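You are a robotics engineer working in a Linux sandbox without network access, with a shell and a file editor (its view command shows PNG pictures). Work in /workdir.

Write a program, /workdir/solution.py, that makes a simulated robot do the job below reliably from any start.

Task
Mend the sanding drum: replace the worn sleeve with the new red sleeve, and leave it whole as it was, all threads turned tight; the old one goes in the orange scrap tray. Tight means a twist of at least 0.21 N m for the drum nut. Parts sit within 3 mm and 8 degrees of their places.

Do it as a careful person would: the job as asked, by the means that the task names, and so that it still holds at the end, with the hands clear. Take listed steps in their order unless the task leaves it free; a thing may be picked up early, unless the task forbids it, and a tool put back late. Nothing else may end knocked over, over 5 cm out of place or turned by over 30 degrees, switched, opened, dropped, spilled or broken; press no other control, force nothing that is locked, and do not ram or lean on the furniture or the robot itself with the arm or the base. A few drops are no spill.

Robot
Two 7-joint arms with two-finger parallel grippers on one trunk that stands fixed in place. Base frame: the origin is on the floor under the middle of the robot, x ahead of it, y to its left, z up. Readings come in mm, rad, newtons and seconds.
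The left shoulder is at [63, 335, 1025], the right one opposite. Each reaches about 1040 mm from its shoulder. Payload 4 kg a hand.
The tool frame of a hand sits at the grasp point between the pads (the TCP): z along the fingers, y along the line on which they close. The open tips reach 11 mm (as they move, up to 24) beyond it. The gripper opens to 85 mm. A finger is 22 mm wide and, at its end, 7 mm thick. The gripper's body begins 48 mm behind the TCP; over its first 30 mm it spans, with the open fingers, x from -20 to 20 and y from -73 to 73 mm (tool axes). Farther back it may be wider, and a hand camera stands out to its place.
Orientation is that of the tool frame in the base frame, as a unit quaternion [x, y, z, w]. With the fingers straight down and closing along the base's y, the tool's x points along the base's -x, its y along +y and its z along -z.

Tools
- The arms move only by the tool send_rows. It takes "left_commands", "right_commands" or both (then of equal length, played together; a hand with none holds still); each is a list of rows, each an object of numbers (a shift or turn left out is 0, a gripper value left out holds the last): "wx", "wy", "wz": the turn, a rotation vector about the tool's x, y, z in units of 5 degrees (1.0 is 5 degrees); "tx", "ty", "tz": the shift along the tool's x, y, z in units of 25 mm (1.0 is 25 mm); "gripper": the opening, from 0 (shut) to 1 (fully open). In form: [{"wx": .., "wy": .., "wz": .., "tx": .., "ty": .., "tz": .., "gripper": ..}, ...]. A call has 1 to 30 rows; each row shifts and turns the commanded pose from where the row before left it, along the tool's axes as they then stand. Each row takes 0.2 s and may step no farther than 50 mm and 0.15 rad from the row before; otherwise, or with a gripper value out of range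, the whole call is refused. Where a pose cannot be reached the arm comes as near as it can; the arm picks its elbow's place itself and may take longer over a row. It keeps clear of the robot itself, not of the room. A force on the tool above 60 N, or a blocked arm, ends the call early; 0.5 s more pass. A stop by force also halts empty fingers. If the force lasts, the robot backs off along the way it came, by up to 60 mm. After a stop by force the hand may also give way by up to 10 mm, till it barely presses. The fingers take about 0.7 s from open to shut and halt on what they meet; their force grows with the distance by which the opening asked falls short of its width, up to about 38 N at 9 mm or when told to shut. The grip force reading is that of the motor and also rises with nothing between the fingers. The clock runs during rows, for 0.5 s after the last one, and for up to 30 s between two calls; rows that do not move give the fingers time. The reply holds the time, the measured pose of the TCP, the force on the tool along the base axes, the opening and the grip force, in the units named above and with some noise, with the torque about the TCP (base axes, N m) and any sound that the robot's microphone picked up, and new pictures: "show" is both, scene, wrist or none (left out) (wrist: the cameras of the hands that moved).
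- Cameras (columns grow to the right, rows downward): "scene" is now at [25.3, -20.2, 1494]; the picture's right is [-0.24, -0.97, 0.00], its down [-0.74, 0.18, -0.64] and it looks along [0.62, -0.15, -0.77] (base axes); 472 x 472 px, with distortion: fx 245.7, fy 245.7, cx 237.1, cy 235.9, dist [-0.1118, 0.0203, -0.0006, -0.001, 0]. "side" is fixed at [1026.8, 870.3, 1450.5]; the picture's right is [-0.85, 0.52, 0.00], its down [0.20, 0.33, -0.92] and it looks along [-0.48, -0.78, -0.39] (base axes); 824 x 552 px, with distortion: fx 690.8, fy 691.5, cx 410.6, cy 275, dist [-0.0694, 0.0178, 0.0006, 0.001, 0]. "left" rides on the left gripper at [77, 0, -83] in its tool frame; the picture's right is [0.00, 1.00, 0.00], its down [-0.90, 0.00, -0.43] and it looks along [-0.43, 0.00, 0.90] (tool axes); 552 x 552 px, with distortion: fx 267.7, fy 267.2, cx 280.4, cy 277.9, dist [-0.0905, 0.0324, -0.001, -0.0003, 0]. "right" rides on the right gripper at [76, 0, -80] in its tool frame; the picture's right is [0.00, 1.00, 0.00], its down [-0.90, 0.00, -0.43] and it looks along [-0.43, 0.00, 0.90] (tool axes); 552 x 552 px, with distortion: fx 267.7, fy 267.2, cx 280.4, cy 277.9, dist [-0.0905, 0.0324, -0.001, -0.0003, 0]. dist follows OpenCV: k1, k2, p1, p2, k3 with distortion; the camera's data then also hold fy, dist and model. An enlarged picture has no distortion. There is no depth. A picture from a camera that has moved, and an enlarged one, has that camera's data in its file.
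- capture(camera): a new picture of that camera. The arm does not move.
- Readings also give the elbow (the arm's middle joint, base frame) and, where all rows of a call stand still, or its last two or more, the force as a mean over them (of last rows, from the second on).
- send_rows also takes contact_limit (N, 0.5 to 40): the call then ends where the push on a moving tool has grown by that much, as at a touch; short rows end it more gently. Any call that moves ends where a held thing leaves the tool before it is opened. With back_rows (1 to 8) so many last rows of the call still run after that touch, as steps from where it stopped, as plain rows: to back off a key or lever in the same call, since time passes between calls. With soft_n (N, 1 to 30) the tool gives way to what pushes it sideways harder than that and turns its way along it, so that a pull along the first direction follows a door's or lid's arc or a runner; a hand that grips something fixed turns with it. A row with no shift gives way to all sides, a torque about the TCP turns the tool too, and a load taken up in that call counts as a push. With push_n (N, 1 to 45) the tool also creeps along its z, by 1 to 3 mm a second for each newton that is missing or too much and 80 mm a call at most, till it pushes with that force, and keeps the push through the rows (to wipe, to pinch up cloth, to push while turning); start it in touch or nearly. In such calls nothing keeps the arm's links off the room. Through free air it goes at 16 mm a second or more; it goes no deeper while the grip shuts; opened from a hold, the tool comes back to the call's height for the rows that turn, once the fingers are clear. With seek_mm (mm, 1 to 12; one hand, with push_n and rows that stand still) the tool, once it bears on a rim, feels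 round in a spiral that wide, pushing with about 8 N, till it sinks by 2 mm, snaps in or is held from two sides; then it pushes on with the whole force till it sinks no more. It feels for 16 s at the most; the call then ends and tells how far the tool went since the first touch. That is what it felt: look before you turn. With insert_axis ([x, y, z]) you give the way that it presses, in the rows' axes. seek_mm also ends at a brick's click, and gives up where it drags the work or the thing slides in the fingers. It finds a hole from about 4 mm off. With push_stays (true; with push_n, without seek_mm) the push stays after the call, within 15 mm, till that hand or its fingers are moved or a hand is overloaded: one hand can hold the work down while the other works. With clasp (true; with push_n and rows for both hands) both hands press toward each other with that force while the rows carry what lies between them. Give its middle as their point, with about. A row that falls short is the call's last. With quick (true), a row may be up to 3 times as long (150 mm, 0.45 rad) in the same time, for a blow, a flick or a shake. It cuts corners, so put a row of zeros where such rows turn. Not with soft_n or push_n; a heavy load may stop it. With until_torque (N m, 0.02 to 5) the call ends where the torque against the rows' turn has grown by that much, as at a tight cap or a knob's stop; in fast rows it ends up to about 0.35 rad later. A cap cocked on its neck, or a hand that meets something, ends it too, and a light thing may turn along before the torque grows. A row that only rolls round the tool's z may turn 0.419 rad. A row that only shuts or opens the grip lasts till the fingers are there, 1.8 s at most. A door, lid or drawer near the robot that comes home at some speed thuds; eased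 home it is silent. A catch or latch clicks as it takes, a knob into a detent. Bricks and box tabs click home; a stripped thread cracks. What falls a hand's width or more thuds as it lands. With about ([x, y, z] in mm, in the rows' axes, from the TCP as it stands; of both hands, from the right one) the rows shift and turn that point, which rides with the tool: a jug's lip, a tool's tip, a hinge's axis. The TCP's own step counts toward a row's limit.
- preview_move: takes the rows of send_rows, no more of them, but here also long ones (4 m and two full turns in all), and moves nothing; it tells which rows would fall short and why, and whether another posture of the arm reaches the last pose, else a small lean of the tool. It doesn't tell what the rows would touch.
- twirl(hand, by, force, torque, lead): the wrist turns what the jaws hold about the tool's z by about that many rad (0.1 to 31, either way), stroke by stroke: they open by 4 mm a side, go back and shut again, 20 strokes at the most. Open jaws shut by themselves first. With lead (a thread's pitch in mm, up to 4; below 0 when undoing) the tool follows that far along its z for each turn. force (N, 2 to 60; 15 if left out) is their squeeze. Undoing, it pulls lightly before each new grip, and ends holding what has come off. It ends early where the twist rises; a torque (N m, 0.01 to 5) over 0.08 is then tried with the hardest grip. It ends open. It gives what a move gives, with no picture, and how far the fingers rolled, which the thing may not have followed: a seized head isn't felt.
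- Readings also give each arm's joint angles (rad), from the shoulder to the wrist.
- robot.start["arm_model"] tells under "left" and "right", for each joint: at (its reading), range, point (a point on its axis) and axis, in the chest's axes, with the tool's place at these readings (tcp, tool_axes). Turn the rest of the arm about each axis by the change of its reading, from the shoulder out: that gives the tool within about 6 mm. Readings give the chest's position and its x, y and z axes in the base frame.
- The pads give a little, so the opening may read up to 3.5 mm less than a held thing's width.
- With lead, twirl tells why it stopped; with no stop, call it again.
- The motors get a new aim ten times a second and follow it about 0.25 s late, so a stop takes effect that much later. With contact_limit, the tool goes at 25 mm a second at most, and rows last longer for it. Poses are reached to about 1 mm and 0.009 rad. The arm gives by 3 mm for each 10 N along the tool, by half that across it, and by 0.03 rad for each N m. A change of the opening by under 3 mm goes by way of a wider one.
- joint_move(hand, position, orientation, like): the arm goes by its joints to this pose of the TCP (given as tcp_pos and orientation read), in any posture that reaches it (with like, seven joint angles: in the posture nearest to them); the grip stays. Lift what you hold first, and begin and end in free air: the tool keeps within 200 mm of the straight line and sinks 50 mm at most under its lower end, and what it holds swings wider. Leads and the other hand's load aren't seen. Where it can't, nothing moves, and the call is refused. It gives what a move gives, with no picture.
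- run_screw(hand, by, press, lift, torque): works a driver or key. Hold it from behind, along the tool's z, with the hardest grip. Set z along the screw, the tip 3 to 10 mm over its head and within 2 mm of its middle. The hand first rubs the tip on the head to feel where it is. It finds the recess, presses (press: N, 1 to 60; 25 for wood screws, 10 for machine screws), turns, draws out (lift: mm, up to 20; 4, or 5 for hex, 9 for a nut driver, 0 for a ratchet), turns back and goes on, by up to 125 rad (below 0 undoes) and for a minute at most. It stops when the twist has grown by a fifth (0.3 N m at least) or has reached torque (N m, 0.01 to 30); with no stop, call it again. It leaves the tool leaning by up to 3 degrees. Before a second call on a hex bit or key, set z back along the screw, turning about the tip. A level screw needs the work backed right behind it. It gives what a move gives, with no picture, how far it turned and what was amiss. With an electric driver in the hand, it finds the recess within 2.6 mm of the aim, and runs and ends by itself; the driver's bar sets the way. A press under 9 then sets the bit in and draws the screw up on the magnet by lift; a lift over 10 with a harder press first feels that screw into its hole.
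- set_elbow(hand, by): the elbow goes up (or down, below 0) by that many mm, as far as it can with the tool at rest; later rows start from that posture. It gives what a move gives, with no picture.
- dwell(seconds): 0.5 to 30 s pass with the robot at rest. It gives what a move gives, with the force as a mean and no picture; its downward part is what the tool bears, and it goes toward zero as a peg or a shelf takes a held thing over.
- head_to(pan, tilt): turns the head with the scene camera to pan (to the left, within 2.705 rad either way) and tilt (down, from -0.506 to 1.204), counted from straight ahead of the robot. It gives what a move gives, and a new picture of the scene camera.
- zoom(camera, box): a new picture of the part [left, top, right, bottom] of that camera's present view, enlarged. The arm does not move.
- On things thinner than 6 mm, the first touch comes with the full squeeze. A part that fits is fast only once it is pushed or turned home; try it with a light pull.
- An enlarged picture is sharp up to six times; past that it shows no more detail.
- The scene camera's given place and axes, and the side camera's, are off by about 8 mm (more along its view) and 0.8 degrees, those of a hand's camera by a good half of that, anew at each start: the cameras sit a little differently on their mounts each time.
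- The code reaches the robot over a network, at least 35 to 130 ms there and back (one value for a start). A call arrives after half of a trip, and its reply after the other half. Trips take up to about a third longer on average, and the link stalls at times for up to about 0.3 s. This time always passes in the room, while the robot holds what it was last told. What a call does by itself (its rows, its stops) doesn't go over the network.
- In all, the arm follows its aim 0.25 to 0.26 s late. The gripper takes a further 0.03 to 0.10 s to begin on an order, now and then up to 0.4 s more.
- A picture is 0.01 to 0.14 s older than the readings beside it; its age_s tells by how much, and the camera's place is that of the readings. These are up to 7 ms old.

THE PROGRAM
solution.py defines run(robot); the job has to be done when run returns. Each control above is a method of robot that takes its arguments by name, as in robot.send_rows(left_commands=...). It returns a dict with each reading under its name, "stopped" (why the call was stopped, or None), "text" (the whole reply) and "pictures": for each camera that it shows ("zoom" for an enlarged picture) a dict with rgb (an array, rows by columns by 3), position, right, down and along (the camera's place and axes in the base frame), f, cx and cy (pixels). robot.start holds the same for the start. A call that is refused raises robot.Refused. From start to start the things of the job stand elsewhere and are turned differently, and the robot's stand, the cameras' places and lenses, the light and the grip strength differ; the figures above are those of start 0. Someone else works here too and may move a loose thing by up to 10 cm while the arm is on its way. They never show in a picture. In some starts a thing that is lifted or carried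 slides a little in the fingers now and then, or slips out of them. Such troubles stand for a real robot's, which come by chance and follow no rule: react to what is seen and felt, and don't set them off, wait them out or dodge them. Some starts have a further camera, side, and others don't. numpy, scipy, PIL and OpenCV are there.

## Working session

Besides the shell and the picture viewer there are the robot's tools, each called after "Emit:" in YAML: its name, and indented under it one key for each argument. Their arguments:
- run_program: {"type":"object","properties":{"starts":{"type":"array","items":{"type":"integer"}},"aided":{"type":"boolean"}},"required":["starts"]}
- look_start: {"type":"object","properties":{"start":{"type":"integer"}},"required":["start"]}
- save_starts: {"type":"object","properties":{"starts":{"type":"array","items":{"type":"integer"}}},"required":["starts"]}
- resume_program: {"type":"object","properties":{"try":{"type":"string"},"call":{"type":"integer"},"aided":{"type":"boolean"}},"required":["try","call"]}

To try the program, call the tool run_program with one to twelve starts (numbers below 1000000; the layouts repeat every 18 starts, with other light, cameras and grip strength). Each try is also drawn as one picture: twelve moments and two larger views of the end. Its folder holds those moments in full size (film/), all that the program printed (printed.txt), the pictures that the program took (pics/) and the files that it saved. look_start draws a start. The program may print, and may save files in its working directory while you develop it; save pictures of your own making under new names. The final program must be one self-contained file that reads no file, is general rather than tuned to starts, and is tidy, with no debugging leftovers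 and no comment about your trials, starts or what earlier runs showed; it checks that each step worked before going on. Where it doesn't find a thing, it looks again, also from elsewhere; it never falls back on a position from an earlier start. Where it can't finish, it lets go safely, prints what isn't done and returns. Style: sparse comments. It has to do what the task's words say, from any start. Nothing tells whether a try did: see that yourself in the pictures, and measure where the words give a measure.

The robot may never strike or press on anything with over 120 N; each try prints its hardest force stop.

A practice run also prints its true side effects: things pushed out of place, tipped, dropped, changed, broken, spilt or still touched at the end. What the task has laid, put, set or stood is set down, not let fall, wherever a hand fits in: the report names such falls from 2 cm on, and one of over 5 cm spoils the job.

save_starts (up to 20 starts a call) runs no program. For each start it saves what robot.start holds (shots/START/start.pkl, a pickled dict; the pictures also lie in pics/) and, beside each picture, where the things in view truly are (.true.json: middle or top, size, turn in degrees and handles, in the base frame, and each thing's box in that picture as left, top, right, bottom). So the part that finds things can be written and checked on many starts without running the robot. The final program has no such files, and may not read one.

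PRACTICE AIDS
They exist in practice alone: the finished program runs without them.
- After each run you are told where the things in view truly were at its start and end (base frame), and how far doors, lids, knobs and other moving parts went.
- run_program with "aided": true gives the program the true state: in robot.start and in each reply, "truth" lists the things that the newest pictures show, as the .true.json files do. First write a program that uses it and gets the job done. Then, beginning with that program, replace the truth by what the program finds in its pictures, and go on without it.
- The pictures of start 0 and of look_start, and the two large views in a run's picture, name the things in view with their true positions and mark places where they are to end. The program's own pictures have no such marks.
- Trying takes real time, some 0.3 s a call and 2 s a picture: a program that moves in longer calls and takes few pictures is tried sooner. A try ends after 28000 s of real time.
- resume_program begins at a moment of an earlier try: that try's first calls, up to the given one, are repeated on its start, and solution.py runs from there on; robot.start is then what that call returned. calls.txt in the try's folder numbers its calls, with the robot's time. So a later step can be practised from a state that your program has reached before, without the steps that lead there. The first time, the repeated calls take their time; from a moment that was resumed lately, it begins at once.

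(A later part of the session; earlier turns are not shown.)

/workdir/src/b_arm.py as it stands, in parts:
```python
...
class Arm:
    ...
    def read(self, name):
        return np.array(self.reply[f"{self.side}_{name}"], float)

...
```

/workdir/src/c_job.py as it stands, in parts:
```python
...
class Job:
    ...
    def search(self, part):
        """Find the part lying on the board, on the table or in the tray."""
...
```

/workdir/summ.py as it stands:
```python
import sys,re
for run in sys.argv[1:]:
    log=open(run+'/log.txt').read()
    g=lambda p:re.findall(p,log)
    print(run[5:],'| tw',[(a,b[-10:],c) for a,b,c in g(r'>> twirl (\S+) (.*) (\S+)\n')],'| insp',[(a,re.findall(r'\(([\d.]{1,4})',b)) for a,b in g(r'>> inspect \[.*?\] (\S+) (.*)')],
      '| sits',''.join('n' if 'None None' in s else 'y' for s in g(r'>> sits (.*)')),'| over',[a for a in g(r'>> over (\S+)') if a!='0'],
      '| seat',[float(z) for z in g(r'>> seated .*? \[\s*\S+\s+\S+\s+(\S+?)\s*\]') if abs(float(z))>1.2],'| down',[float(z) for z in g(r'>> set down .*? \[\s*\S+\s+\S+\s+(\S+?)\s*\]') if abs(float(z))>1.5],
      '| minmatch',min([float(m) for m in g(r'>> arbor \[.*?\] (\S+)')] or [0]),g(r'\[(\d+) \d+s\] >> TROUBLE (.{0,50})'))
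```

```bash
cd /workdir; python summ.py runs/021_* | cut -c1-330; cat > ctx.py <<'EOF'
import sys,re
run,pat,b,a=sys.argv[1],sys.argv[2],int(sys.argv[3]),int(sys.argv[4]);mx=int(sys.argv[5]) if len(sys.argv)>5 else 9
L=open(run+'/log.txt').read().splitlines();last=-1
for i in [i for i,l in enumerate(L) if re.search(pat,l)][:mx]:
    if i-b>last+1: print('--')
    for j in range(max(i-b,last+1),min(i+a+1,len(L))):
        l=re.sub(r' M\[.*?\]','',L[j]).replace('send_rows ','').replace("'contact_limit'",'cl').replace('(right hand)','')
        if not l.strip().endswith('zoom'): print(l[:170])
        last=j
EOF
python ctx.py runs/021_start37 TROUBLE 4 3 4
```

```text
021_start106 | tw [('0.304', ' asked for', '3.613')] | insp [('0.868', ['1.0', '1.0', '1.0'])] | sits yyyy | over [] | seat [] | down [] | minmatch 0.902 []
021_start111 | tw [('0.304', ' asked for', '3.421')] | insp [('0.831', ['1.0', '0.85', '1.0'])] | sits yyyy | over [] | seat [] | down [] | minmatch 0.839 []
021_start37 | tw [] | insp [] | sits  | over [] | seat [] | down [] | minmatch 0.907 [('3', 'a move ended early: fell short'), ('84', 'the drum nut left the fingers'), ('179', 'a move ended early: fell short'), ('180', 'a move ended early: fell short'), ('181', 'a move ended early: fell short'), ('182', 'a move ended early: fell
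021_start38 | tw [('0.304', ' asked for', '2.723')] | insp [('0.883', ['1.0', '1.0', '1.0'])] | sits yyyy | over [] | seat [] | down [] | minmatch 0.904 []
021_start39 | tw [('0.304', 'None', '3.997'), ('0.273', ' asked for', '0.209')] | insp [('0.975', ['1.0', '1.0', '1.0'])] | sits yyyy | over [] | seat [] | down [-3.4, -2.1] | minmatch 0.923 [('86', 'the drum nut left the fingers')]
021_start40 | tw [('0.304', ' asked for', '2.740')] | insp [('0.896', ['1.0', '1.0', '1.0'])] | sits yyyy | over [] | seat [27.5, 5.0] | down [] | minmatch 0.897 []
021_start41 | tw [('0.304', ' asked for', '3.630')] | insp [('0.932', ['1.0', '1.0', '1.0'])] | sits yyyy | over [] | seat [] | down [] | minmatch 0.936 []
021_start42 | tw [('0.304', ' asked for', '3.072')] | insp [('0.923', ['1.0', '1.0', '1.0'])] | sits yyyy | over [] | seat [3.7] | down [] | minmatch 0.92 [('85', 'the drum nut left the fingers')]
021_start44 | tw [] | insp [] | sits yy | over [] | seat [] | down [8.2] | minmatch 0.938 [('212', 'the yellow sleeve is not where it was'), ('237', 'the yellow sleeve is not where it was'), ('262', 'the yellow sleeve is not where it was'), ('283', 'the yellow sleeve is not where it was'), ('315', 'the yellow sleeve was not foun
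021_start45 | tw [('0.304', ' asked for', '3.194')] | insp [('0.862', ['1.0', '1.0', '1.0'])] | sits yyyy | over ['1.500', '-1.500', '3', '-3', '1.500', '-1.500', '3', '-3'] | seat [-6.9, 5.5, 5.5, 5.7, 5.7, 5.7, 5.8, 5.9, 5.9, 5.8, 5.9, 5.9, 5.9, 10.9, 10.5, 5.8, 5.6, 5.6, 5.6, 5.7, 5.7, 5.6, 5.9, 5.9, 5.8, 6.0, 6.0, 6.0, 6.0, 
021_start47 | tw [('0.304', ' asked for', '3.421')] | insp [('0.825', ['1.0', '0.85', '1.0'])] | sits yyyy | over ['1.500', '-1.500', '3', '-3'] | seat [3.2, 3.2, 3.2, 3.3, 3.3, 3.0, 3.3, 3.3, 3.3, 3.4, 3.4, 3.5, 8.5, 8.5, 8.6] | down [3.9] | minmatch 0.771 [('310', 'the drum nut does not go onto the arbor as it is h'), ('315', 
021_start48 | tw [('0.304', ' asked for', '3.421')] | insp [('0.948', ['1.0', '1.0', '1.0'])] | sits yyyy | over [] | seat [] | down [] | minmatch 0.938 []
[1 3s] 0r  [344.4, -151.8, 1212.1] F[-0.2, -0.6, -0.4] w85.3 g0.0 q7 2.583  
[2 5s] joint_move 0r {'hand': 'right', 'position': [450.0, -100.0, 1212.1], 'orientation': [0.0, 1.0, 0.0, 0.0], 'like': [0.5, 0.6, -0.2, 0.7, 0.1, 1.9, 2.5]} [450.4, -10
[3 6s] 4r  [496.1, -54.1, 1214.5] F[-0.1, -0.2, 1.7] w85.3 g0.2 q7 2.552  
[3 6s] >> TROUBLE a move ended early: fell short
[4 7s] 2r  [497.1, -52.6, 1213.8] F[0.1, 0.9, -0.6] w85.3 g0.0 q7 2.552  
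[5 7s] capture 
--
[81 190s] 1r  [619.1, -46.4, 951.2] F[-0.6, -0.6, -0.6] w29.7 g37.7 q7 2.246  
[82 191s] 4r {cl: 6} [619.1, -44.8, 966.9] F[-0.9, 0.2, -0.8] w29.7 g37.7 q7 2.264  
[83 192s] 1r  [617.8, -47.3, 982.9] F[-0.4, -0.2, -1.5] w29.7 g37.4 q7 2.278  
[84 195s] 30r  [627.8, -95.6, 982.5] F[0.8, 0.4, 0.5] w0.2 g30.9 q7 0.855 stopped in row 13 : the held thing left the tool; the commanded pose is now th ['heard: thud']
[84 195s] >> TROUBLE the drum nut left the fingers
[85 198s] 15r  [619.4, -46.0, 983.4] F[0.4, 0.6, -0.2] w85.2 g0.0 q7 2.545  
[86 200s] 6r  [619.4, -46.1, 983.7] F[0.1, -0.3, 0.6] w85.2 g0.1 q7 2.543  
--
[176 325s] >> grip worn sleeve [0.34 0.32 0.93] 50.7 [-0.5  0.4 -0.1]
[177 328s] 16r {cl: 6} [618.5, -46.5, 950.0] F[0.2, 0.6, -0.6] w50.7 g37.9 q7 2.768  
[178 330s] 2r  [617.6, -46.3, 983.9] F[0.4, 0.4, 0.2] w50.7 g37.0 q7 2.805  
[179 332s] 9r  [725.4, -117.8, 981.4] F[0.0, 1.2, 0.3] w50.7 g37.1 q7 3.058  
[179 332s] >> TROUBLE a move ended early: fell short
[180 333s] 2r  [726.3, -118.7, 981.2] F[-0.5, -0.1, 0.6] w50.7 g37.4 q7 3.063  
[180 333s] >> TROUBLE a move ended early: fell short
[181 334s] 2r  [727.2, -120.4, 980.2] F[0.6, -0.3, 0.4] w50.7 g37.3 q7 3.065  
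[181 334s] >> TROUBLE a move ended early: fell short
[182 335s] 2r  [728.2, -121.2, 980.0] F[1.0, 0.4, 0.0] w50.7 g37.6 q7 3.072  
```

```bash
cd /workdir && python ctx.py runs/021_start45 "TROUBLE a move" 3 1; python ctx.py runs/021_start42 "inspect" 0 4
```

```text
--
[153 291s] 16r {cl: 6} [584.2, -80.7, 947.6] F[-0.2, -0.2, 0.3] w50.4 g43.2 q7 2.695  
[154 292s] 2r  [583.4, -81.4, 981.0] F[-0.2, 0.1, -0.7] w50.4 g43.1 q7 2.717  
[155 294s] 9r  [695.1, -156.6, 980.7] F[0.0, -0.3, -0.4] w50.4 g43.8 q7 3.06  
[155 294s] >> TROUBLE a move ended early: fell short
[156 295s] 2r  [696.3, -159.0, 980.4] F[-0.1, -0.5, -0.4] w50.4 g43.8 q7 3.067  
--
[246 417s] >> sight yellow sleeve 73 [583.31 -80.54 908.77] 0.967 0.034
[246 417s] >> found yellow sleeve None
[247 419s] 5r  [560.0, -201.9, 980.6] F[0.4, -0.3, -0.6] w65.9 g0.0 q7 2.435  
[247 419s] >> TROUBLE a move ended early: fell short
[248 420s] 2r  [566.5, -202.8, 979.5] F[0.8, -0.1, 0.3] w65.9 g0.0 q7 2.459  
--
[337 538s] 20r {cl: 6} [583.6, -80.6, 956.8] F[-0.3, 1.0, 1.0] w29.4 g43.5 q7 2.405 stopped in row 4 : the force on the tool changed by as much as was asked; the  
[337 538s] >> seated drum nut [-1.07 -0.2   5.8 ] [-0.3  1.   1. ]
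[338 539s] 2r  [582.8, -80.7, 986.8] F[0.3, 0.0, -0.1] w29.4 g43.8 q7 2.435  
[338 539s] >> TROUBLE a move ended early: fell short
[339 540s] 3r  [616.7, -62.0, 979.1] F[0.0, 0.5, -0.8] w29.4 g43.9 q7 2.78  
--
[343 629s] >> inspect [  0.35  -0.22 121.  ] 0.923 [np.float64(1.0), np.float64(1.0), np.float64(1.0)]
[344 631s] 4r  [503.7, -48.3, 1056.0] F[-0.9, 0.1, 0.2] w44.5 g0.1 q7 2.257  
```

```bash
cd /workdir && cat src/b_arm.py
```

```text
ROOMY_POSTURE = [0.5, 0.6, -0.2, 0.7, 0.1, 1.9, 2.5]


def tip_reach(width):
    """How far the finger tips stand beyond the TCP at this opening."""
    return np.sqrt(57.5 ** 2 - (width / 2 - 5.5) ** 2) - 33.3


def hand_axes(yaw, lean=np.zeros(3)):
    return turn(lean) @ turn(UP * yaw) @ np.diag([-1.0, 1.0, -1.0])


def hand_boxes(width):
    """The hand as boxes: from x, to x, half span in y, height of the underside over the TCP."""
    return ((-12, 12, width / 2 + 8, -tip_reach(width) - 3), (-18, 18, width / 2 + 20, -2),
            (-21, 21, width / 2 + 32, 14), (-46, 46, 50, 74), (40, 104, 26, 58))


class Arm:
    """One arm, with its commanded pose kept as place, yaw and lean."""

    def __init__(self, robot, side):
        self.robot, self.side, self.reply = robot, side, robot.start
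        model = robot.start["arm_model"][side]
        joints, tcp = np.array(model["point"]), np.array(model["tcp"])
        self.shoulder = robot.start["chest position"] + joints[1] @ robot.start["chest axes"]
        self.span = np.linalg.norm(np.diff(joints[1::2], axis=0), axis=1).sum() - 9
        self.length = np.linalg.norm(tcp - joints[5])
        self.wrist_sign = -np.sign(np.dot(model["axis"][6], tcp - joints[6]))
        self.wrist_limit = model["range"][6][1]
        self.yaw = 0.0
        self.take_over()

    def read(self, name):
        return np.array(self.reply[f"{self.side}_{name}"], float)

    @property
    def place(self):
        return self.read("tcp_pos")

    @property
    def axes(self):
        return Rotation.from_quat(self.read("orientation")).as_matrix()

    def measured_turn(self):
        z = self.axes[:, 2]
        lean = unit(np.cross(-UP, z)) * np.arctan2(np.hypot(*z[:2]), -z[2])
        y = turn(-lean) @ self.axes[:, 1]
        return self.yaw + wrapped(np.arctan2(-y[0], y[1]) - self.yaw), lean

    def take_over(self):
        self.aim, (self.yaw, self.lean) = self.place, self.measured_turn()

    def yaw_range(self, margin):
        middle = self.yaw - self.wrist_sign * self.read("joint angles")[6]
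        return middle - self.wrist_limit + margin, middle + self.wrist_limit - margin

    def stretch(self, point, lean=np.zeros(3)):
        """How far the wrist would lie beyond the arm's reach."""
        wrist = point + turn(lean) @ UP * self.length
        return np.linalg.norm(wrist - self.shoulder, axis=-1) - self.span

    def lean_to_reach(self, point):
        way = unit(np.cross(at(point - self.shoulder, 0), UP))
        leans = (way * angle for angle in np.arange(0, 0.7, 0.005))
        return next((lean for lean in leans if self.stretch(point, lean) <= 0), way * 0.7)

    def cramped(self):
        angles = self.read("joint angles")
        return angles[1] < 0 or np.abs(angles[[0, 2, 4]]).max() > 2.6

    def unwind(self, point):
        """Go to point by the joints, into a posture that leaves them room."""
        upright = Rotation.from_matrix(hand_axes(0.0)).as_quat().tolist()
        with suppress(self.robot.Refused):
            self.reply = self.robot.joint_move(hand=self.side, position=point.tolist(),
                                               orientation=upright, like=ROOMY_POSTURE)
        self.take_over()

    def send(self, rows, **options):
        self.reply = self.robot.send_rows(**{f"{self.side}_commands": rows}, **options)
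        return self.reply["stopped"]

    def go(self, point, yaw=None, lean=None, step=35, spin=0.14, pivot=np.zeros(3), width=None,
           rest=0, **options):
        """Move the TCP to point, turning about pivot (tool frame). Tells why it stopped early."""
        point = np.array(point, float)
        yaw = self.yaw if yaw is None else yaw
        lean = self.lean_to_reach(point) if lean is None else lean
        start, yaw0, lean0 = self.aim, self.yaw, self.lean
        angle = abs(yaw - yaw0) + np.linalg.norm(lean - lean0)
        count = int(max(1, np.ceil(np.linalg.norm(point - start) / step), np.ceil(angle / spin)))
        ends = start + hand_axes(yaw0, lean0) @ pivot, point + hand_axes(yaw, lean) @ pivot
        poses = []
        for t in np.linspace(0, 1, count + 1):
            turns = yaw0 + t * (yaw - yaw0), lean0 + t * (lean - lean0)
            poses.append((ends[0] + t * (ends[1] - ends[0]) - hand_axes(*turns) @ pivot, *turns))
        rows = [self.row(a, b, width) for a, b in zip(poses, poses[1:])] + [{}] * rest
        for first in range(0, len(rows), 30):
            stopped = self.send(rows[first:first + 30], **options)
            self.aim, self.yaw, self.lean = poses[min(first + 30, count)]
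            if stopped:
                self.catch_up(poses[first:first + 31] or poses[-1:])
                return stopped
        off = Rotation.from_matrix(self.axes.T @ hand_axes(yaw, lean)).magnitude()
        if np.linalg.norm(self.place - point) > 6 or off > 0.04:
            self.take_over()
            return "fell short"
        return None

    def row(self, a, b, width):
        axes = hand_axes(*a[1:])
        shift = axes.T @ (b[0] - a[0]) / 25
        spin = Rotation.from_matrix(axes.T @ hand_axes(*b[1:])).as_rotvec(degrees=True) / 5
        row = dict(zip(("tx", "ty", "tz", "wx", "wy", "wz"), np.round([*shift, *spin], 6).tolist()))
        if width is not None:
            row["gripper"] = float(np.clip(width / 85, 0, 1))
        return row

    def catch_up(self, poses):
        """After a stop the commanded pose lies on the path, as far along as the tool got."""
        path = np.array([np.r_[place, yaw, lean] for place, yaw, lean in poses])
        ticks = np.linspace(0, len(path) - 1, 2000)
        path = np.stack([np.interp(ticks, np.arange(len(path)), c) for c in path.T], -1)
        self.yaw = path[0, 3]
        yaw, _ = self.measured_turn()
        off = np.linalg.norm(path[:, :3] - self.place, axis=1) + 100 * np.abs(wrapped(path[:, 3] - yaw))
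        pose = path[off.argmin()]
        self.aim, self.yaw, self.lean = pose[:3], pose[3], pose[4:]
        if off.min() > 5:
            self.take_over()

    def shift(self, by, **options):
        return self.go(self.aim + by, lean=self.lean, **options)

    def roll(self, yaw, rise=0.0, pivot=np.zeros(3), spin=0.41, **options):
        swing = (hand_axes(self.yaw, self.lean) - hand_axes(yaw, self.lean)) @ pivot
        return self.go(self.aim + swing + UP * rise, yaw, self.lean, spin=spin, pivot=pivot, **options)

    def fingers(self, width):
        self.send([{"gripper": float(np.clip(width / 85, 0, 1))}])
        for _ in range(3):
            if self.read("grip_force") > 15 if width == 0 else abs(self.read("width") - width) < 3:
                break
            self.send([{}])

    def home_in(self, point, tolerance, tries=3, **options):
        """Work off the arm's own error by its readings."""
        for _ in range(tries):
            error = point - self.place
            if np.linalg.norm(error) < tolerance or np.linalg.norm(error) > 8:
                break
            self.shift(error, **options)

    def holds(self, part):
        return abs(self.read("width") - part.width + 1) < 4 and self.read("grip_force") > 8


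class Eye:
    """The hand's camera, calibrated on the drum."""

    def __init__(self, arm):
        self.arm, self.mount, self.bias = arm, np.zeros(6), np.zeros(3)
        self.first = arm.robot.start["pictures"][arm.side]
        given = View(self.first)
        self.offset = arm.axes.T @ (given.place - arm.place)
        self.turned = arm.axes.T @ given.axes
        self.sightings = []

    def view(self, picture, held=None):
        view = View(picture, self.mount, self.bias)
        given = View(picture, bias=self.bias)
        axes = given.axes @ self.turned.T
        width = float(self.arm.read("width"))
        tips = tip_reach(width) + 2
        outlines = [[(x, y, z) for x in (-21, 21) for y in (-76, 76) for z in (-50, -75)]]
        for sign in (-1, 1):
            finger = ((13, -1, tips), (13, 9, tips), (19, 22, tips - 30), (13, -1, -42), (21, 38, -42))
            outlines.append([(side * x, sign * (width / 2 + y), z)
                             for x, y, z in finger for side in (-1, 1)])
        if held is not None:
            outlines.append(np.concatenate([circle(UP * (tip_reach(width) - held.depth + z),
                                                   held.width / 2 + 4) for z in (-2, held.height + 6)]))
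        for outline in outlines:
            view.hide(given.place + (np.array(outline) - self.offset) @ axes.T)
        return view

    def wide(self, held=None):
        return self.view(self.arm.robot.capture(camera=self.arm.side)["pictures"][self.arm.side], held)

    def close(self, point, half, held=None):
        axes = self.arm.axes @ self.turned
        whole = View(dict(self.first, position=self.arm.place + self.arm.axes @ self.offset,
                          right=axes[:, 0], down=axes[:, 1], along=axes[:, 2]), self.mount)
        size = np.array(whole.rgb.shape[1::-1])
        half = np.clip(half * whole.scale(point), size[0] / 12, size.min() / 2 - 1)
        middle = np.clip(whole.pixel(point), half, size - half)
        box = [int(round(v)) for v in (*(middle - half), *(middle + half))]
        return self.view(self.arm.robot.zoom(camera=self.arm.side, box=box)["pictures"]["zoom"], held)

    def note(self, view, point):
        self.sightings.append((View(view.picture), view.axes.T @ (point - view.place),
                               self.arm.place, self.arm.axes))

    def calibrate(self, point, height=None):
        """Solve for the mount and for the one point seen in all sightings; also gives the misfit."""
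        rows = [np.hstack([axes, np.eye(3)]) for *_, axes in self.sightings] + [0.2 * np.eye(6)[3:]]
        gaps = [given.place - place for given, _, place, _ in self.sightings] + [np.zeros(3)]
        solved = np.linalg.lstsq(np.vstack(rows), np.concatenate(gaps), rcond=None)[0]
        self.offset, self.bias = solved[:3], solved[3:]
        self.turned = Rotation.from_matrix(
            [axes.T @ given.axes for given, *_, axes in self.sightings]).mean().as_matrix()

        def misses(v):
            out = []
            for given, seen, *_ in self.sightings:
                miss = turn(-v[3:6]) @ (given.axes.T @ (v[6:] - given.place + self.bias) - v[:3]) - seen
                along = miss @ unit(seen)
                out += [*(miss - along * unit(seen)) / 0.2, along / (0.012 * np.linalg.norm(seen))]
            return np.r_[out, v[:3] / 5, v[3:6] / 0.009, 0 if height is None else (v[8] - height) / 0.2]

        result = least_squares(misses, np.r_[self.mount, point], loss="soft_l1", f_scale=1.5,
                               x_scale=[1, 1, 1, 0.01, 0.01, 0.01, 1, 1, 1])
        self.mount = result.x[:6]
        return result.x[6:], 0.2 * np.linalg.norm(result.fun[:-7].reshape(-1, 4)[:, :3], axis=1)
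```

```bash
cd /workdir && cat src/c_job.py
```

```text
CRUISE = DRUM + 50  # of the TCP, so that the hand and its load pass over the drum
CLEAR = BLOCK + 8  # of the finger tips or a part's foot, over everything but the drum
GOOD = 0.7  # share of a part's rims that must lie on edges in the picture
WHOLE = [RED, RING, YELLOW, PLATE, NUT]


class Job:
    def __init__(self, robot):
        self.robot, self.arm = robot, Arm(robot, "right")
        self.eye = Eye(self.arm)
        self.stack, self.loose, self.yaws = [WORN] + WHOLE[1:], {}, {}
        self.drum = self.tray = self.held = self.lost = self.grip_top = self.grip_axis = None
        self.work_yaw, self.nut_rise, self.tight, self.whole = 0.0, 0.0, False, False

    # Moving

    def level(self, height):
        return self.drum[2] + height

    def check_grip(self):
        if self.held and not self.arm.holds(self.held):
            self.lost, self.held = self.held, None
            raise Trouble(f"the {self.lost.name} left the fingers")

    def move(self, point, yaw=None, **options):
        stopped = self.arm.go(point, yaw, **{"step": 20 if self.held else 35, **options})
        self.check_grip()
        if stopped:
            raise Trouble(f"a move ended early: {stopped}")

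    def feel(self, point, step, limit=3):
        """Move toward point and tell whether something was met."""
        stopped = self.arm.go(point, lean=self.arm.lean, step=step, contact_limit=limit)
        self.check_grip()
        return stopped is not None

    def rise(self):
        if self.arm.aim[2] < self.level(CRUISE) - 1:
            self.move(at(self.arm.aim, self.level(CRUISE)))

    def travel(self, point, yaw=None, height=CRUISE, **options):
        self.rise()
        self.move(at(point, self.level(height)), yaw, rest=1, **options)

    def unwind(self):
        arm = self.arm
        if self.drum is not None:
            arm.go(at(arm.aim, self.level(CRUISE + 100)), step=20)
        if self.drum is None or arm.place[2] > self.level(CRUISE + 70):
            arm.unwind(at((450, -100), arm.place[2]))
        self.check_grip()

    def yaws_near(self, yaw, point):
        """The yaws that the wrist allows over point, the nearest to yaw first."""
        swing = np.diff([np.arctan2(*(p - self.arm.shoulder)[1::-1]) for p in (self.arm.aim, point)])[0]
        low, high = self.arm.yaw_range(0.3)
        yaws = low + (yaw - low + np.radians(np.arange(0, 360, 15))) % (2 * np.pi)
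        yaws = yaws[(yaws > low + max(swing, 0)) & (yaws < high + min(swing, 0))]
        return yaws[np.argsort(np.abs(wrapped(yaws - yaw)) + 0.001 * np.abs(yaws - self.arm.yaw))]

    def obstacles(self, but):
        """What stands on the board, as upright cylinders: x, y, radius, top."""
        x, y, _ = self.drum
        top = max([CORE] + [part.seat + part.height for part in self.stack])
        found = [(x, y, BLOCK_RADIUS, self.level(BLOCK)), (x, y, 28, self.level(top)),
                 (x, y, 5, self.level(DRUM))]
        found += [(*top[:2], part.width / 2, top[2]) for part, top in self.loose.items() if part is not but]
        if self.tray is not None:
            found += [(*p[:2], 3, p[2]) for p in square(self.tray[0], TRAY_SIDE - 4, self.tray[1])]
        return np.array(found)

    def room(self, part, tops, yaw):
        """The least gap between the open hand and what stands around, for the part at each of tops."""
        things = self.obstacles(part)
        height = tops[0][2] - part.depth + tip_reach(part.width)
        x, y = np.moveaxis((things[:, :2] - np.array(tops)[:, None, :2]) @ hand_axes(yaw)[:2, :2], -1, 0)
        least = np.full(len(tops), 99.0)
        for x0, x1, half, underside in hand_boxes(part.width + 14):
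            apart = np.hypot(np.maximum(np.maximum(x0 - x, x - x1), 0), np.maximum(np.abs(y) - half, 0))
            least = np.minimum(least, (apart - things[:, 2])[:, things[:, 3] > height + underside - 3]
                               .min(1, initial=99))
        return least

    def clear_yaw(self, part, top):
        yaws = self.yaws_near(self.yaws.get(part, self.work_yaw), top)
        return best((min(self.room(part, [top], yaw)[0], 14) - abs(yaw - yaws[0]), yaw) for yaw in yaws)[1]

    # Looking

    def sight(self, rims, guess, half):
        view = self.eye.close(guess, half + 1.25 * max(rim[0] for rim in rims), self.held)
        return view, fit_rims(view, rims, spot_rims(view, rims, guess, half)[0][1])

    def range_drum(self, guess, half, spread):
        """The drum's top in a close view, its range taken from its size."""
        view = self.eye.close(guess, half + 34)
        tops = (view.place + (guess - view.place) * k for k in np.arange(1 - spread, 1 + spread, 0.025))
        top = best(spot_rims(view, DRUM_TOP, top, half)[0] for top in tops)[1]
        return view, fit_rims(view, DRUM_TOP, top, free=3)

    def find_drum(self):
        height = self.arm.aim[2]
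        for place in ((500, -50), (500, -330), (420, 120), (330, -50), (650, -200), (600, 50)):
            stand = at(place, height)
            self.move(stand, self.yaws_near(0.0, stand)[0], rest=1)
            top = spot_drum(self.eye.wide())
            if top is not None:
                _, fit = self.range_drum(top, 20, 0.22)
                if fit.match > GOOD:
                    return fit.top
        raise Trouble("the drum was not found")

    def measure_drum(self):
        """Calibrate the camera by views of the drum from all sides, and feel its height."""
        arm, eye = self.arm, self.eye
        top, eye.sightings = self.find_drum(), []
        self.move(top + UP * 110, self.yaws_near(0.0, top)[0])
        poses = [(0, 100), (38, 55), (0, 45)]
        for yaw in np.linspace(*sorted(arm.yaw_range(0.6), key=lambda end: abs(end - arm.yaw)), 3):
            arm.roll(yaw)
            for aside, height in poses:
                self.move(top + UP * height - hand_axes(yaw)[:, 0] * aside, rest=1)
                view, fit = self.range_drum(top, 16, 0.1)
                if fit.match > GOOD:
                    top = fit.top
                    eye.note(view, top)
            poses.reverse()
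        felt = False
        if len(eye.sightings) >= 6:
            top, misfit = eye.calibrate(top)
            self.move(top + UP * (tip_reach(0) + 32), width=0, rest=3)
            felt = self.feel(top + UP * (tip_reach(0) - 30), 1.5)
        if felt:
            top, misfit = eye.calibrate(top, arm.place[2] - tip_reach(0) + 0.4)
            note("calibrated", top, misfit, eye.mount, eye.bias)
        self.move(at(arm.aim, top[2] + 60))
        arm.fingers(85)
        if not felt or np.median(misfit) > 1:
            self.move(arm.aim + UP * 120, self.yaws_near(0.0, top)[0])
            raise Trouble("the drum could not be measured")
        self.drum = top - UP * DRUM
        self.work_yaw = self.yaws_near(0.0, self.drum)[0]

    def arbor_rims(self):
        if not self.stack:
            return STUD_TIP + ((27, RED.seat - STUD, 90),)
        part = self.stack[-1]
        top = part.seat + part.height
        if part is NUT:
            return (*((r, z + top + self.nut_rise - STUD, arc) for r, z, arc in NUT.rims),
                    (PLATE.rims[0][0], NUT.seat - STUD, 130))
        return STUD_TIP + tuple((r, top - STUD, arc) for r, _, arc in on_arbor(part).rims[:2])

    def find_arbor(self, aside, yaw=None):
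        """Stand beside the arbor, aside mm behind it in the tool's x, and measure its axis."""
        rims = self.arbor_rims()
        yaw = self.yaws_near(self.work_yaw, self.drum)[0] if yaw is None else yaw
        tip = self.drum + UP * STUD
        for attempt in range(4):
            self.travel(tip - hand_axes(yaw)[:, 0] * aside, yaw)
            view, fit = self.sight(rims, tip, 10)
            note("arbor rough", fit.top, fit.match)
            if NUT not in self.stack and fit.match > 0.55:
                fit = fit_rims(view, STUD_TIP, spot_rims(view, STUD_TIP, fit.top, 2.5)[0][1],
                               windows=(0.8, 0.5, 0.4))
            note("arbor", fit.top, fit.match)
            if fit.match > 0.6:
                self.drum = fit.top - UP * STUD
                return
            yaw = self.yaws_near(self.work_yaw - 0.8 * (attempt + 1), tip)[0]
            self.travel(tip, yaw, CRUISE + 60)
            score, seen = spot_rims(self.eye.wide(self.held), rims, tip, 130)[0]
            tip = seen if score > 0.5 else self.drum + UP * STUD
        raise Trouble("the arbor was not found")

    def outlooks(self, point):
        """Wide views of the place around point, one after another from new stands."""
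        for swing, aside in ((0, 0), (-2.1, 0), (-4.2, 0), (0, 130), (-3.1, 130), (-1.6, 130), (-4.7, 130)):
            yaw = self.yaws_near(swing, point)[0]
            stand = at(point + hand_axes(yaw)[:, 0] * aside, self.level(CRUISE + 80))
            while self.arm.stretch(stand) > 0:
                stand += 5 * unit(self.arm.shoulder - stand)
            self.rise()
            self.arm.go(stand, yaw, rest=1)
            self.check_grip()
            yield self.eye.wide(self.held)

    def in_tray(self, point):
        middle, angle = self.tray
        return np.abs((point - middle) @ turn(UP * angle))[:2].max() < TRAY_SIDE / 2

    def floors(self, point):
        return (TRAY_FLOOR,) if self.in_tray(point) else (0.0, TABLE)

    def sight_part(self, part, guess, half, floors=None):
        """The part's top, if it lies near guess. Its size tells on which of the floors it lies."""
        view, found = self.eye.close(guess, half + 0.65 * part.width, self.held), []
        for floor in floors or self.floors(guess):
            top = view.on_level(guess, self.level(floor + part.height))
            fit = fit_rims(view, part.rims, spot_rims(view, part.rims, top, half)[0][1])
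            off = abs(fit_rims(view, part.rims, fit.top, free=3, windows=(1.0, 0.6)).top[2] - top[2])
            note("sight", part.name, floor, fit.top, fit.match, off)
            if fit.match > GOOD and (floors or off < 7) and looks_like(view, part, fit.top):
                found.append((fit.match - 0.02 * off, fit.top))
        return best(found)[1] if found else None

    def follow(self, part, half):
        """Look at a loose part again."""
        top = self.sight_part(part, self.loose.pop(part), half)
        if top is None:
            self.lost = part
            raise Trouble(f"the {part.name} is not where it was")
        self.loose[part] = top
        return top

    def search(self, part):
        """Find the part lying on the board, on the table or in the tray."""
        self.loose.pop(part, None)
        around = self.drum - [40, 0, 0]
        for view in self.outlooks(around):
            found = []
            for floor in (0, TABLE, TRAY_FLOOR):
                middle = at(around, self.level(floor + part.height))
                found += [(score, top) for score, top in spot_rims(view, part.rims, middle, 280, 30)
                          if score > 0.4 and looks_like(view, part, top) and gap(top, self.drum) > 40
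                          and floor in self.floors(top)
                          and all(gap(top, place) > 15 for place in self.loose.values())]
            for _, top in sorted(found, key=lambda candidate: -candidate[0])[:4]:
                top = self.sight_part(part, top, 12)
                if top is not None:
                    self.loose[part] = top
                    return
        raise Trouble(f"the {part.name} was not found")

    def sight_on_arbor(self, part, foot, half):
        return self.sight_part(part, self.drum + UP * (foot + part.height), half, [foot])

    def find_on_arbor(self, part):
        """Tell whether the part sits on the arbor or lies on top of it."""
        if part is NUT:
            looks = (NUT, NUT.seat + THREAD, 2), (NUT, NUT.seat, 22)
        elif part is PLATE:
            looks = [(PLATE, PLATE.seat, 2)] if self.sight_on_arbor(YELLOW, YELLOW.seat, 2) is None else []
        else:
            looks = (on_arbor(part), part.seat, 2), (part, CORE, 20)
        for look, foot, half in looks:
            top = self.sight_on_arbor(look, foot, half)
            if top is None:
                continue
            if gap(top, self.drum) < 4 and foot != CORE:
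                self.stack.append(part)
                self.nut_rise = foot - part.seat
            else:
                self.loose[part] = top
            return True
        return False

    def find_lost(self):
        """Look for the part that has got away: on the arbor first, then all around."""
        for swing in (0, -2.1):
            yaw = self.yaws_near(self.work_yaw + swing, self.drum)[0]
            self.travel(self.drum, yaw, width=85)
            self.arm.send([{}] * 6)
            if self.find_on_arbor(self.lost):
                break
        else:
            self.search(self.lost)
        note("found", self.lost.name, self.loose.get(self.lost))
        self.lost = None

    def see_tray(self, view):
        around = self.drum if self.tray is None else self.tray[0]
        score, *tray = spot_tray(view, at(around, self.level(TRAY_RIM)), 200)
        note("tray", score, tray)
        if score > 0.65:
            self.tray = tray
        return score > 0.65

    def find_tray(self):
        if not any(map(self.see_tray, self.outlooks(self.drum if self.tray is None else self.tray[0]))):
            raise Trouble("the scrap tray was not found")

    def free_spot(self, view, part):
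        """A bare place on the board that spares room for more parts, with the hand's yaw there."""
        grid, bare = bare_board(view, self.drum)
        usable = (bare > part.width / 2 + 6) & (self.arm.stretch(grid + UP * 50) < -5)
        cells = 3 * np.argwhere(usable[::3, ::3])
        if not len(cells):
            return None
        spots = grid[tuple(cells.T)]
        yaws = self.yaws_near(self.work_yaw, self.drum)[:19]
        rooms = np.array([self.room(part, spots + UP * part.height, yaw) for yaw in yaws])
        merit = 2.5 * np.minimum(rooms, 14) - 3 * np.abs(yaws - yaws[0])[:, None]
        for row, yaw in zip(merit, yaws):
            jaw = np.round(hand_axes(yaw)[:2, 1] * (part.width / 2 + 12) / 2).astype(int)
            row += 0.5 * np.min([bare[tuple(np.clip(cells + k * jaw, 0, len(bare) - 1).T)].clip(0, 14)
                                 for k in (-1, 1)], 0)
        merit += 0.5 * np.minimum(bare[tuple(cells.T)], part.width / 2 + 14)
        wide = spots[(rooms.max(0) > 4) & (bare[tuple(cells.T)] > RING.width / 2 + 6)]
        if len(wide):
            merit += 40 * np.mean(np.linalg.norm(spots[:, None] - wide, axis=-1) > part.width / 2 + 50, axis=1)
        if RED in self.loose and part is not RED:
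            merit -= 0.4 * np.maximum(90 - np.linalg.norm((spots - self.loose[RED])[:, :2], axis=1), 0)
        merit[rooms < 3] = -np.inf
        which, where = np.unravel_index(merit.argmax(), merit.shape)
        note("spot", part.name, merit.max(), spots[where], yaws[which], rooms[which, where])
        return (spots[where], yaws[which]) if np.isfinite(merit.max()) else None

    def find_spot(self, part):
        for view in self.outlooks(self.drum - [20, 0, 0]):
            free = self.free_spot(view, part)
            if free is not None:
                return free
        raise Trouble(f"no place was found for the {part.name}")

    # Handling

    def grip_place(self, part, top):
        return top + turn(self.arm.lean) @ UP * (tip_reach(part.width) - part.depth)

    def close_on(self, part, top):
        """Go down around the part with open fingers and shut them."""
        arm = self.arm
        goal = self.grip_place(part, top)
        above = goal + UP * (part.depth + 4)
        arm.shift((above - arm.place) * [1, 1, 0] + UP * (above[2] - arm.aim[2]))
        if self.feel(arm.aim + goal - arm.place, 4, 5):
            raise Trouble(f"the fingers met something beside the {part.name}")
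        arm.home_in(goal, 1.0, 1, contact_limit=5)
        arm.fingers(0)
        note("grip", part.name, arm.place - goal, arm.read("width"), arm.read("ft_force"))
        if not arm.holds(part):
            arm.fingers(part.width + 14)
            raise Trouble(f"the {part.name} was not gripped")

    def take_hold(self, part, top):
        arm = self.arm
        self.held = part
        self.loose.pop(part, None)
        if part in self.stack:
            self.stack.remove(part)
        self.grip_top, self.grip_axis = arm.axes.T @ (top - arm.place) * [1, 0, 1], arm.axes.T @ UP

    def let_go(self):
        part, self.held = self.held, None
        self.arm.fingers(part.width + 14)

    def pick(self, part):
        top = self.loose[part]
        self.travel(top, self.clear_yaw(part, top), max(CRUISE, top[2] - self.level(0) + 50),
                    width=part.width + 14)
        top = self.follow(part, 20)
        self.move(at(top, max(self.level(CLEAR), top[2] + 12) + tip_reach(part.width)), rest=1)
        top = self.follow(part, 8)
        self.close_on(part, top)
        self.take_hold(part, top)
        self.move(self.arm.aim + UP * 12, step=6)

    def pull_off(self, part):
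        """Draw the topmost part off the arbor."""
        self.find_arbor(0)
        top = self.drum + UP * (part.seat + part.height)
        self.move(top + UP * (tip_reach(part.width) + 12), width=part.width + 14, rest=2)
        self.close_on(part, top)
        self.take_hold(part, top)
        if not self.lift_off():
            raise Trouble(f"the {part.name} sticks on the arbor")

    def lift_off(self):
        """Lift the held part clear of its bore; if it sticks, leave it on the arbor."""
        part, start = self.held, self.arm.aim
        if not self.feel(start + UP * (part.entry + 3 - part.seat), 4, 6):
            return True
        self.feel(start, 4, 6)
        self.let_go()
        self.stack.append(part)
        return False

    def fetch(self, part):
        if part in self.loose:
            self.pick(part)
        elif part in self.stack:
            self.unscrew() if part is NUT else self.pull_off(part)

    def set_down(self, spot, yaw):
        """Stand the held part on spot, by touch, since it may have slid in the fingers."""
        part, arm = self.held, self.arm
        self.travel(spot, yaw)
        top = spot + UP * part.height
        lean = arm.lean_to_reach(top + UP * 10)
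        tilt = np.cross(hand_axes(yaw) @ self.grip_axis, UP)
        if np.linalg.norm(tilt) > 0.04 and arm.stretch(top + UP * 10, tilt) < 0:
            lean = tilt * min(1, 0.25 / np.linalg.norm(tilt))
        goal = top - hand_axes(yaw, lean) @ self.grip_top
        self.move(goal + UP * (CLEAR + 6), lean=lean)
        if self.feel(goal + UP * (part.depth + 2), 5, 4):
            raise Trouble(f"the place for the {part.name} is not free")
        if not self.feel(goal - UP * (part.height - part.depth + 5), 1.2):
            raise Trouble(f"the {part.name} found nothing to stand on")
        note("set down", part.name, arm.place - goal)
        self.let_go()
        self.loose[part], self.yaws[part] = top, yaw
        self.move(at(arm.aim, goal[2] + CLEAR + 6), lean=lean, rest=1)
        self.follow(part, 15)

    def slide_on(self):
        """Lower the held part onto the arbor till it sits; tells how far off the expected height."""
        part, arm, level = self.held, self.arm, np.zeros(3)
        self.find_arbor(38)
        if np.hypot(*self.grip_axis[:2]) < 0.06:
            foot = hand_axes(arm.yaw) @ self.grip_top - UP * part.height
            seat = self.level(part.seat + THREAD * (part is NUT)) - foot[2]
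            # The jaws centre the part, so its place is in doubt only along the tool's x.
            for aside in (0, 1.5, -1.5, 3, -3):
                mouth = self.drum + UP * part.entry - foot + hand_axes(arm.yaw)[:, 0] * aside
                self.move(at(mouth if aside == 0 else arm.aim, max(arm.aim[2], mouth[2] + 14)), lean=level)
                self.move(mouth + UP * 14, lean=level, step=10, rest=1)
                self.feel(arm.aim + mouth + UP * 3 - arm.place, 3)
                note("over", aside, arm.place - mouth)
                if self.sink(mouth, seat):
                    return arm.place[2] - seat
        self.park(part)
        raise Trouble(f"the {part.name} does not go onto the arbor as it is held")

    def sink(self, mouth, seat):
        arm = self.arm
        error = (mouth - arm.place) * [1, 1, 0]
        for limit in (3, 4, 6):
            for z, step in ((mouth[2] - 3, 1.2), (seat + 5, 4), (seat - 22, 1.2)):
                if arm.aim[2] > z + 0.5:
                    met, error = self.feel(at(arm.aim + error, z), step, limit), 0
                    if met:
                        break
            note("seated", self.held.name, arm.place - at(mouth, seat), arm.read("ft_force"))
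            if arm.place[2] < seat + 2.2:
                return True
        return self.held is not NUT and arm.place[2] < seat + 8

    # The nut

    def nut_top(self):
        return self.drum + UP * (DRUM + self.nut_rise)

    def nut_is_caught(self):
        """Tell by a light pull whether the thread holds the nut."""
        arm = self.arm
        before = arm.place[2]
        arm.shift(UP * 2, rest=3)
        note("pull", arm.place[2] - before, arm.read("ft_force")[2])
        caught = arm.place[2] - before < 0.6 or arm.read("ft_force")[2] < -3.5
        arm.shift(-UP * 2)
        return caught

    def regrip_nut(self, yaw):
        arm = self.arm
        arm.fingers(NUT.width + 9)
        goal = self.grip_place(NUT, self.nut_top())
        arm.roll(yaw, goal[2] - arm.place[2])
        arm.home_in(goal, 1.0, 1)
        arm.fingers(0)
        note("regrip", arm.place - goal, arm.read("ft_force"))
        if not arm.holds(NUT):
            arm.fingers(NUT.width + 14)
            self.lost = self.stack.pop()
            raise Trouble("the nut is no longer on the arbor")

    def stroke(self, yaw, torque, pivot=np.zeros(3)):
        """Turn the gripped nut to yaw along its thread; tells whether the twist stopped it."""
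        arm, before = self.arm, self.arm.yaw
        stopped = arm.roll(yaw, PITCH * (yaw - before) / (2 * np.pi), pivot, until_torque=torque)
        self.nut_rise = float(np.clip(self.nut_rise + PITCH * (arm.yaw - before) / (2 * np.pi), 0, THREAD))
        note("stroke", (stopped or "")[:60], self.nut_rise, arm.read("ft_force"), arm.read("moment"))
        return stopped is not None

    def unscrew(self):
        arm = self.arm
        self.tight = False
        self.find_arbor(0, arm.yaw)
        low, high = arm.yaw_range(0.2)
        arm.roll(low)
        self.move(self.nut_top() + UP * (tip_reach(NUT.width) + 12), width=NUT.width + 14, rest=2)
        self.close_on(NUT, self.nut_top())
        for _ in range(14):
            self.stroke(high, 0.4)
            if self.nut_rise > THREAD - 2 and not self.nut_is_caught():
                self.take_hold(NUT, self.nut_top())
                if self.lift_off():
                    return
            self.regrip_nut(low)
        arm.fingers(NUT.width + 14)
        raise Trouble("the nut does not come off")

    def start_nut(self):
        """Set the nut on the stud and give it its first turn."""
        arm = self.arm
        self.fetch(NUT)
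        off = self.slide_on()
        low, high = arm.yaw_range(0.2)
        pivot = arm.axes.T @ (self.drum - arm.place) * [1, 1, 0]
        pivot, self.nut_rise = pivot * (np.linalg.norm(pivot) > 1.2), THREAD
        arm.shift(-UP * 0.5)
        arm.roll(high, 0, pivot, until_torque=0.2)
        self.stroke(low, 0.14, pivot)
        self.check_grip()
        if not self.nut_is_caught():
            self.nut_rise = THREAD
            if off < -1.5 and self.lift_off():
                self.park(NUT)
                raise Trouble("the nut has slid in the fingers and missed the thread")
        self.held, self.stack = None, list(WHOLE)

    def run_down(self):
        """Turn the nut down the thread to the plate."""
        low, high = self.arm.yaw_range(0.2)
        for _ in range(14):
            self.regrip_nut(high)
            if self.stroke(low, 0.14) and self.nut_rise < 1.3 * PITCH:
                self.nut_rise = 0.0
                return
            if self.nut_rise > THREAD - 1.5 * PITCH and not self.nut_is_caught():
                self.nut_rise = THREAD
        self.arm.fingers(NUT.width + 14)
        raise Trouble("the nut does not run down to the plate")

    def twist_reaches(self, torque):
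        arm = self.arm
        arm.fingers(NUT.width + 9)
        arm.roll(np.mean(arm.yaw_range(0)))
        arm.home_in(self.grip_place(NUT, self.nut_top()), 1.0, 1)
        arm.reply = self.robot.twirl(hand=arm.side, by=4.0, force=60, torque=torque, lead=PITCH)
        arm.take_over()
        note("twirl", torque, arm.reply["stopped"], arm.reply.get("fingers rolled"))
        return "torque asked" in (arm.reply["stopped"] or "")

    def tighten(self):
        """Turn till the twist is well over the one asked, then once more; longer strokes drag the board."""
        if not any(self.twist_reaches(TIGHT * margin) for margin in (1.45, 1.3, 1.15)):
            raise Trouble("the nut does not get tight")
        self.regrip_nut(np.mean(self.arm.yaw_range(0)) + 0.8)
        self.arm.roll(self.arm.yaw - 1.6)
        note("last stroke", self.arm.read("moment"))
        self.arm.fingers(NUT.width + 14)
        self.tight = True

    # The steps

    def clear_other_hand(self):
        other = Arm(self.robot, "left")
        out = other.aim - other.shoulder
        swing = max(0.35 - np.arctan2(out[1], out[0]), 0)
        other.go(other.shoulder + turn(UP * swing) @ out, other.yaw + swing)
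        self.arm.reply = other.reply

    def survey(self):
        self.find_tray()
        self.search(RED)

    def park(self, part):
        spot, yaw = self.find_spot(part)
        self.fetch(part)
        self.set_down(spot, yaw)

    def scrap(self):
        self.fetch(WORN)
        self.travel(self.tray[0] - hand_axes(self.arm.yaw)[:, 0] * 30)
        if not self.see_tray(self.eye.wide(WORN)):
            self.find_tray()
        spot = at(self.tray[0], self.level(TRAY_FLOOR))
        self.set_down(spot, self.clear_yaw(WORN, spot + UP * WORN.height))

    def put_on(self, part):
        if part in self.stack:
            return
        self.fetch(part)
        off = self.slide_on()
        self.let_go()
        note("sits", self.rise(), self.sight_on_arbor(on_arbor(part), part.seat, 2), part is PLATE and self.sight_on_arbor(YELLOW, YELLOW.seat, 2))
        if abs(off) < 2.2:
            self.stack.append(part)
        else:
            self.lost = part
            self.find_lost()
        if part not in self.stack:
            raise Trouble(f"the {part.name} does not sit on the arbor")

    def fasten(self):
        self.start_nut()
        self.run_down()
        self.tighten()

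    def inspect(self):
        self.find_arbor(-40)
        view = self.eye.close(self.drum + UP * YELLOW.seat, 65)
        fit = fit_rims(view, DRUM_TOP, self.drum + UP * DRUM)
        bands = [band_shows(view, part, self.drum, 0.15) for part in (RED, RING, YELLOW)]
        note("inspect", fit.top - self.drum, fit.match, bands)
        self.whole = fit.match > GOOD and min(bands) > 0.3
        if not self.whole:
            raise Trouble("the drum does not look whole")

    def check_scrap(self):
        self.find_tray()
        if WORN in self.loose and self.sight_part(WORN, self.loose[WORN], 12) is None:
            self.search(WORN)
        if not self.scrapped():
            self.scrap()

    def scrapped(self):
        return WORN in self.loose and self.in_tray(self.loose[WORN])

    def persist(self, step, *parts, tries=6):
        for left in reversed(range(tries)):
            try:
                if self.arm.cramped():
                    self.unwind()
                if self.lost:
                    self.find_lost()
                return step(*parts)
            except Trouble as trouble:
                note("TROUBLE", trouble)
                if not left:
                    raise
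                print(f"Trying again: {trouble}.")

    def mend(self):
        self.clear_other_hand()
        self.unwind()
        self.persist(self.measure_drum, tries=3)
        self.persist(self.survey, tries=2)
        for part in WHOLE[:0:-1]:
            self.persist(self.park, part)
        self.persist(self.scrap)
        for part in WHOLE[:-1]:
            self.persist(self.put_on, part)
        self.persist(self.fasten)
        self.persist(self.check_scrap, tries=3)
        self.persist(self.inspect, tries=2)

    def withdraw(self):
        """Stand down whatever is still held, and take the hand away."""
        if self.held:
            try:
                self.park(self.held)
            except Trouble:
                if self.held:
                    self.feel(at(self.arm.aim, self.level(TABLE)), 4, 4)
                    self.let_go()
        if self.drum is not None:
            self.travel(self.arm.aim, height=CRUISE + 80)

    def undone(self):
        return [text for text, done in (
            ("the worn sleeve is not in the tray", self.scrapped()),
            ("the drum is not seen whole with the red sleeve", self.whole),
            ("the nut is not tightened", self.tight)) if not done]


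def run(robot):
    job = Job(robot)
    for step in (job.mend, job.withdraw):
        try:
            step()
        except (Trouble, robot.Refused) as trouble:
            print(f"Stopped: {trouble}.")
    undone = job.undone()
    print(f"Not done: {'; '.join(undone)}." if undone else "The drum is mended.")
```

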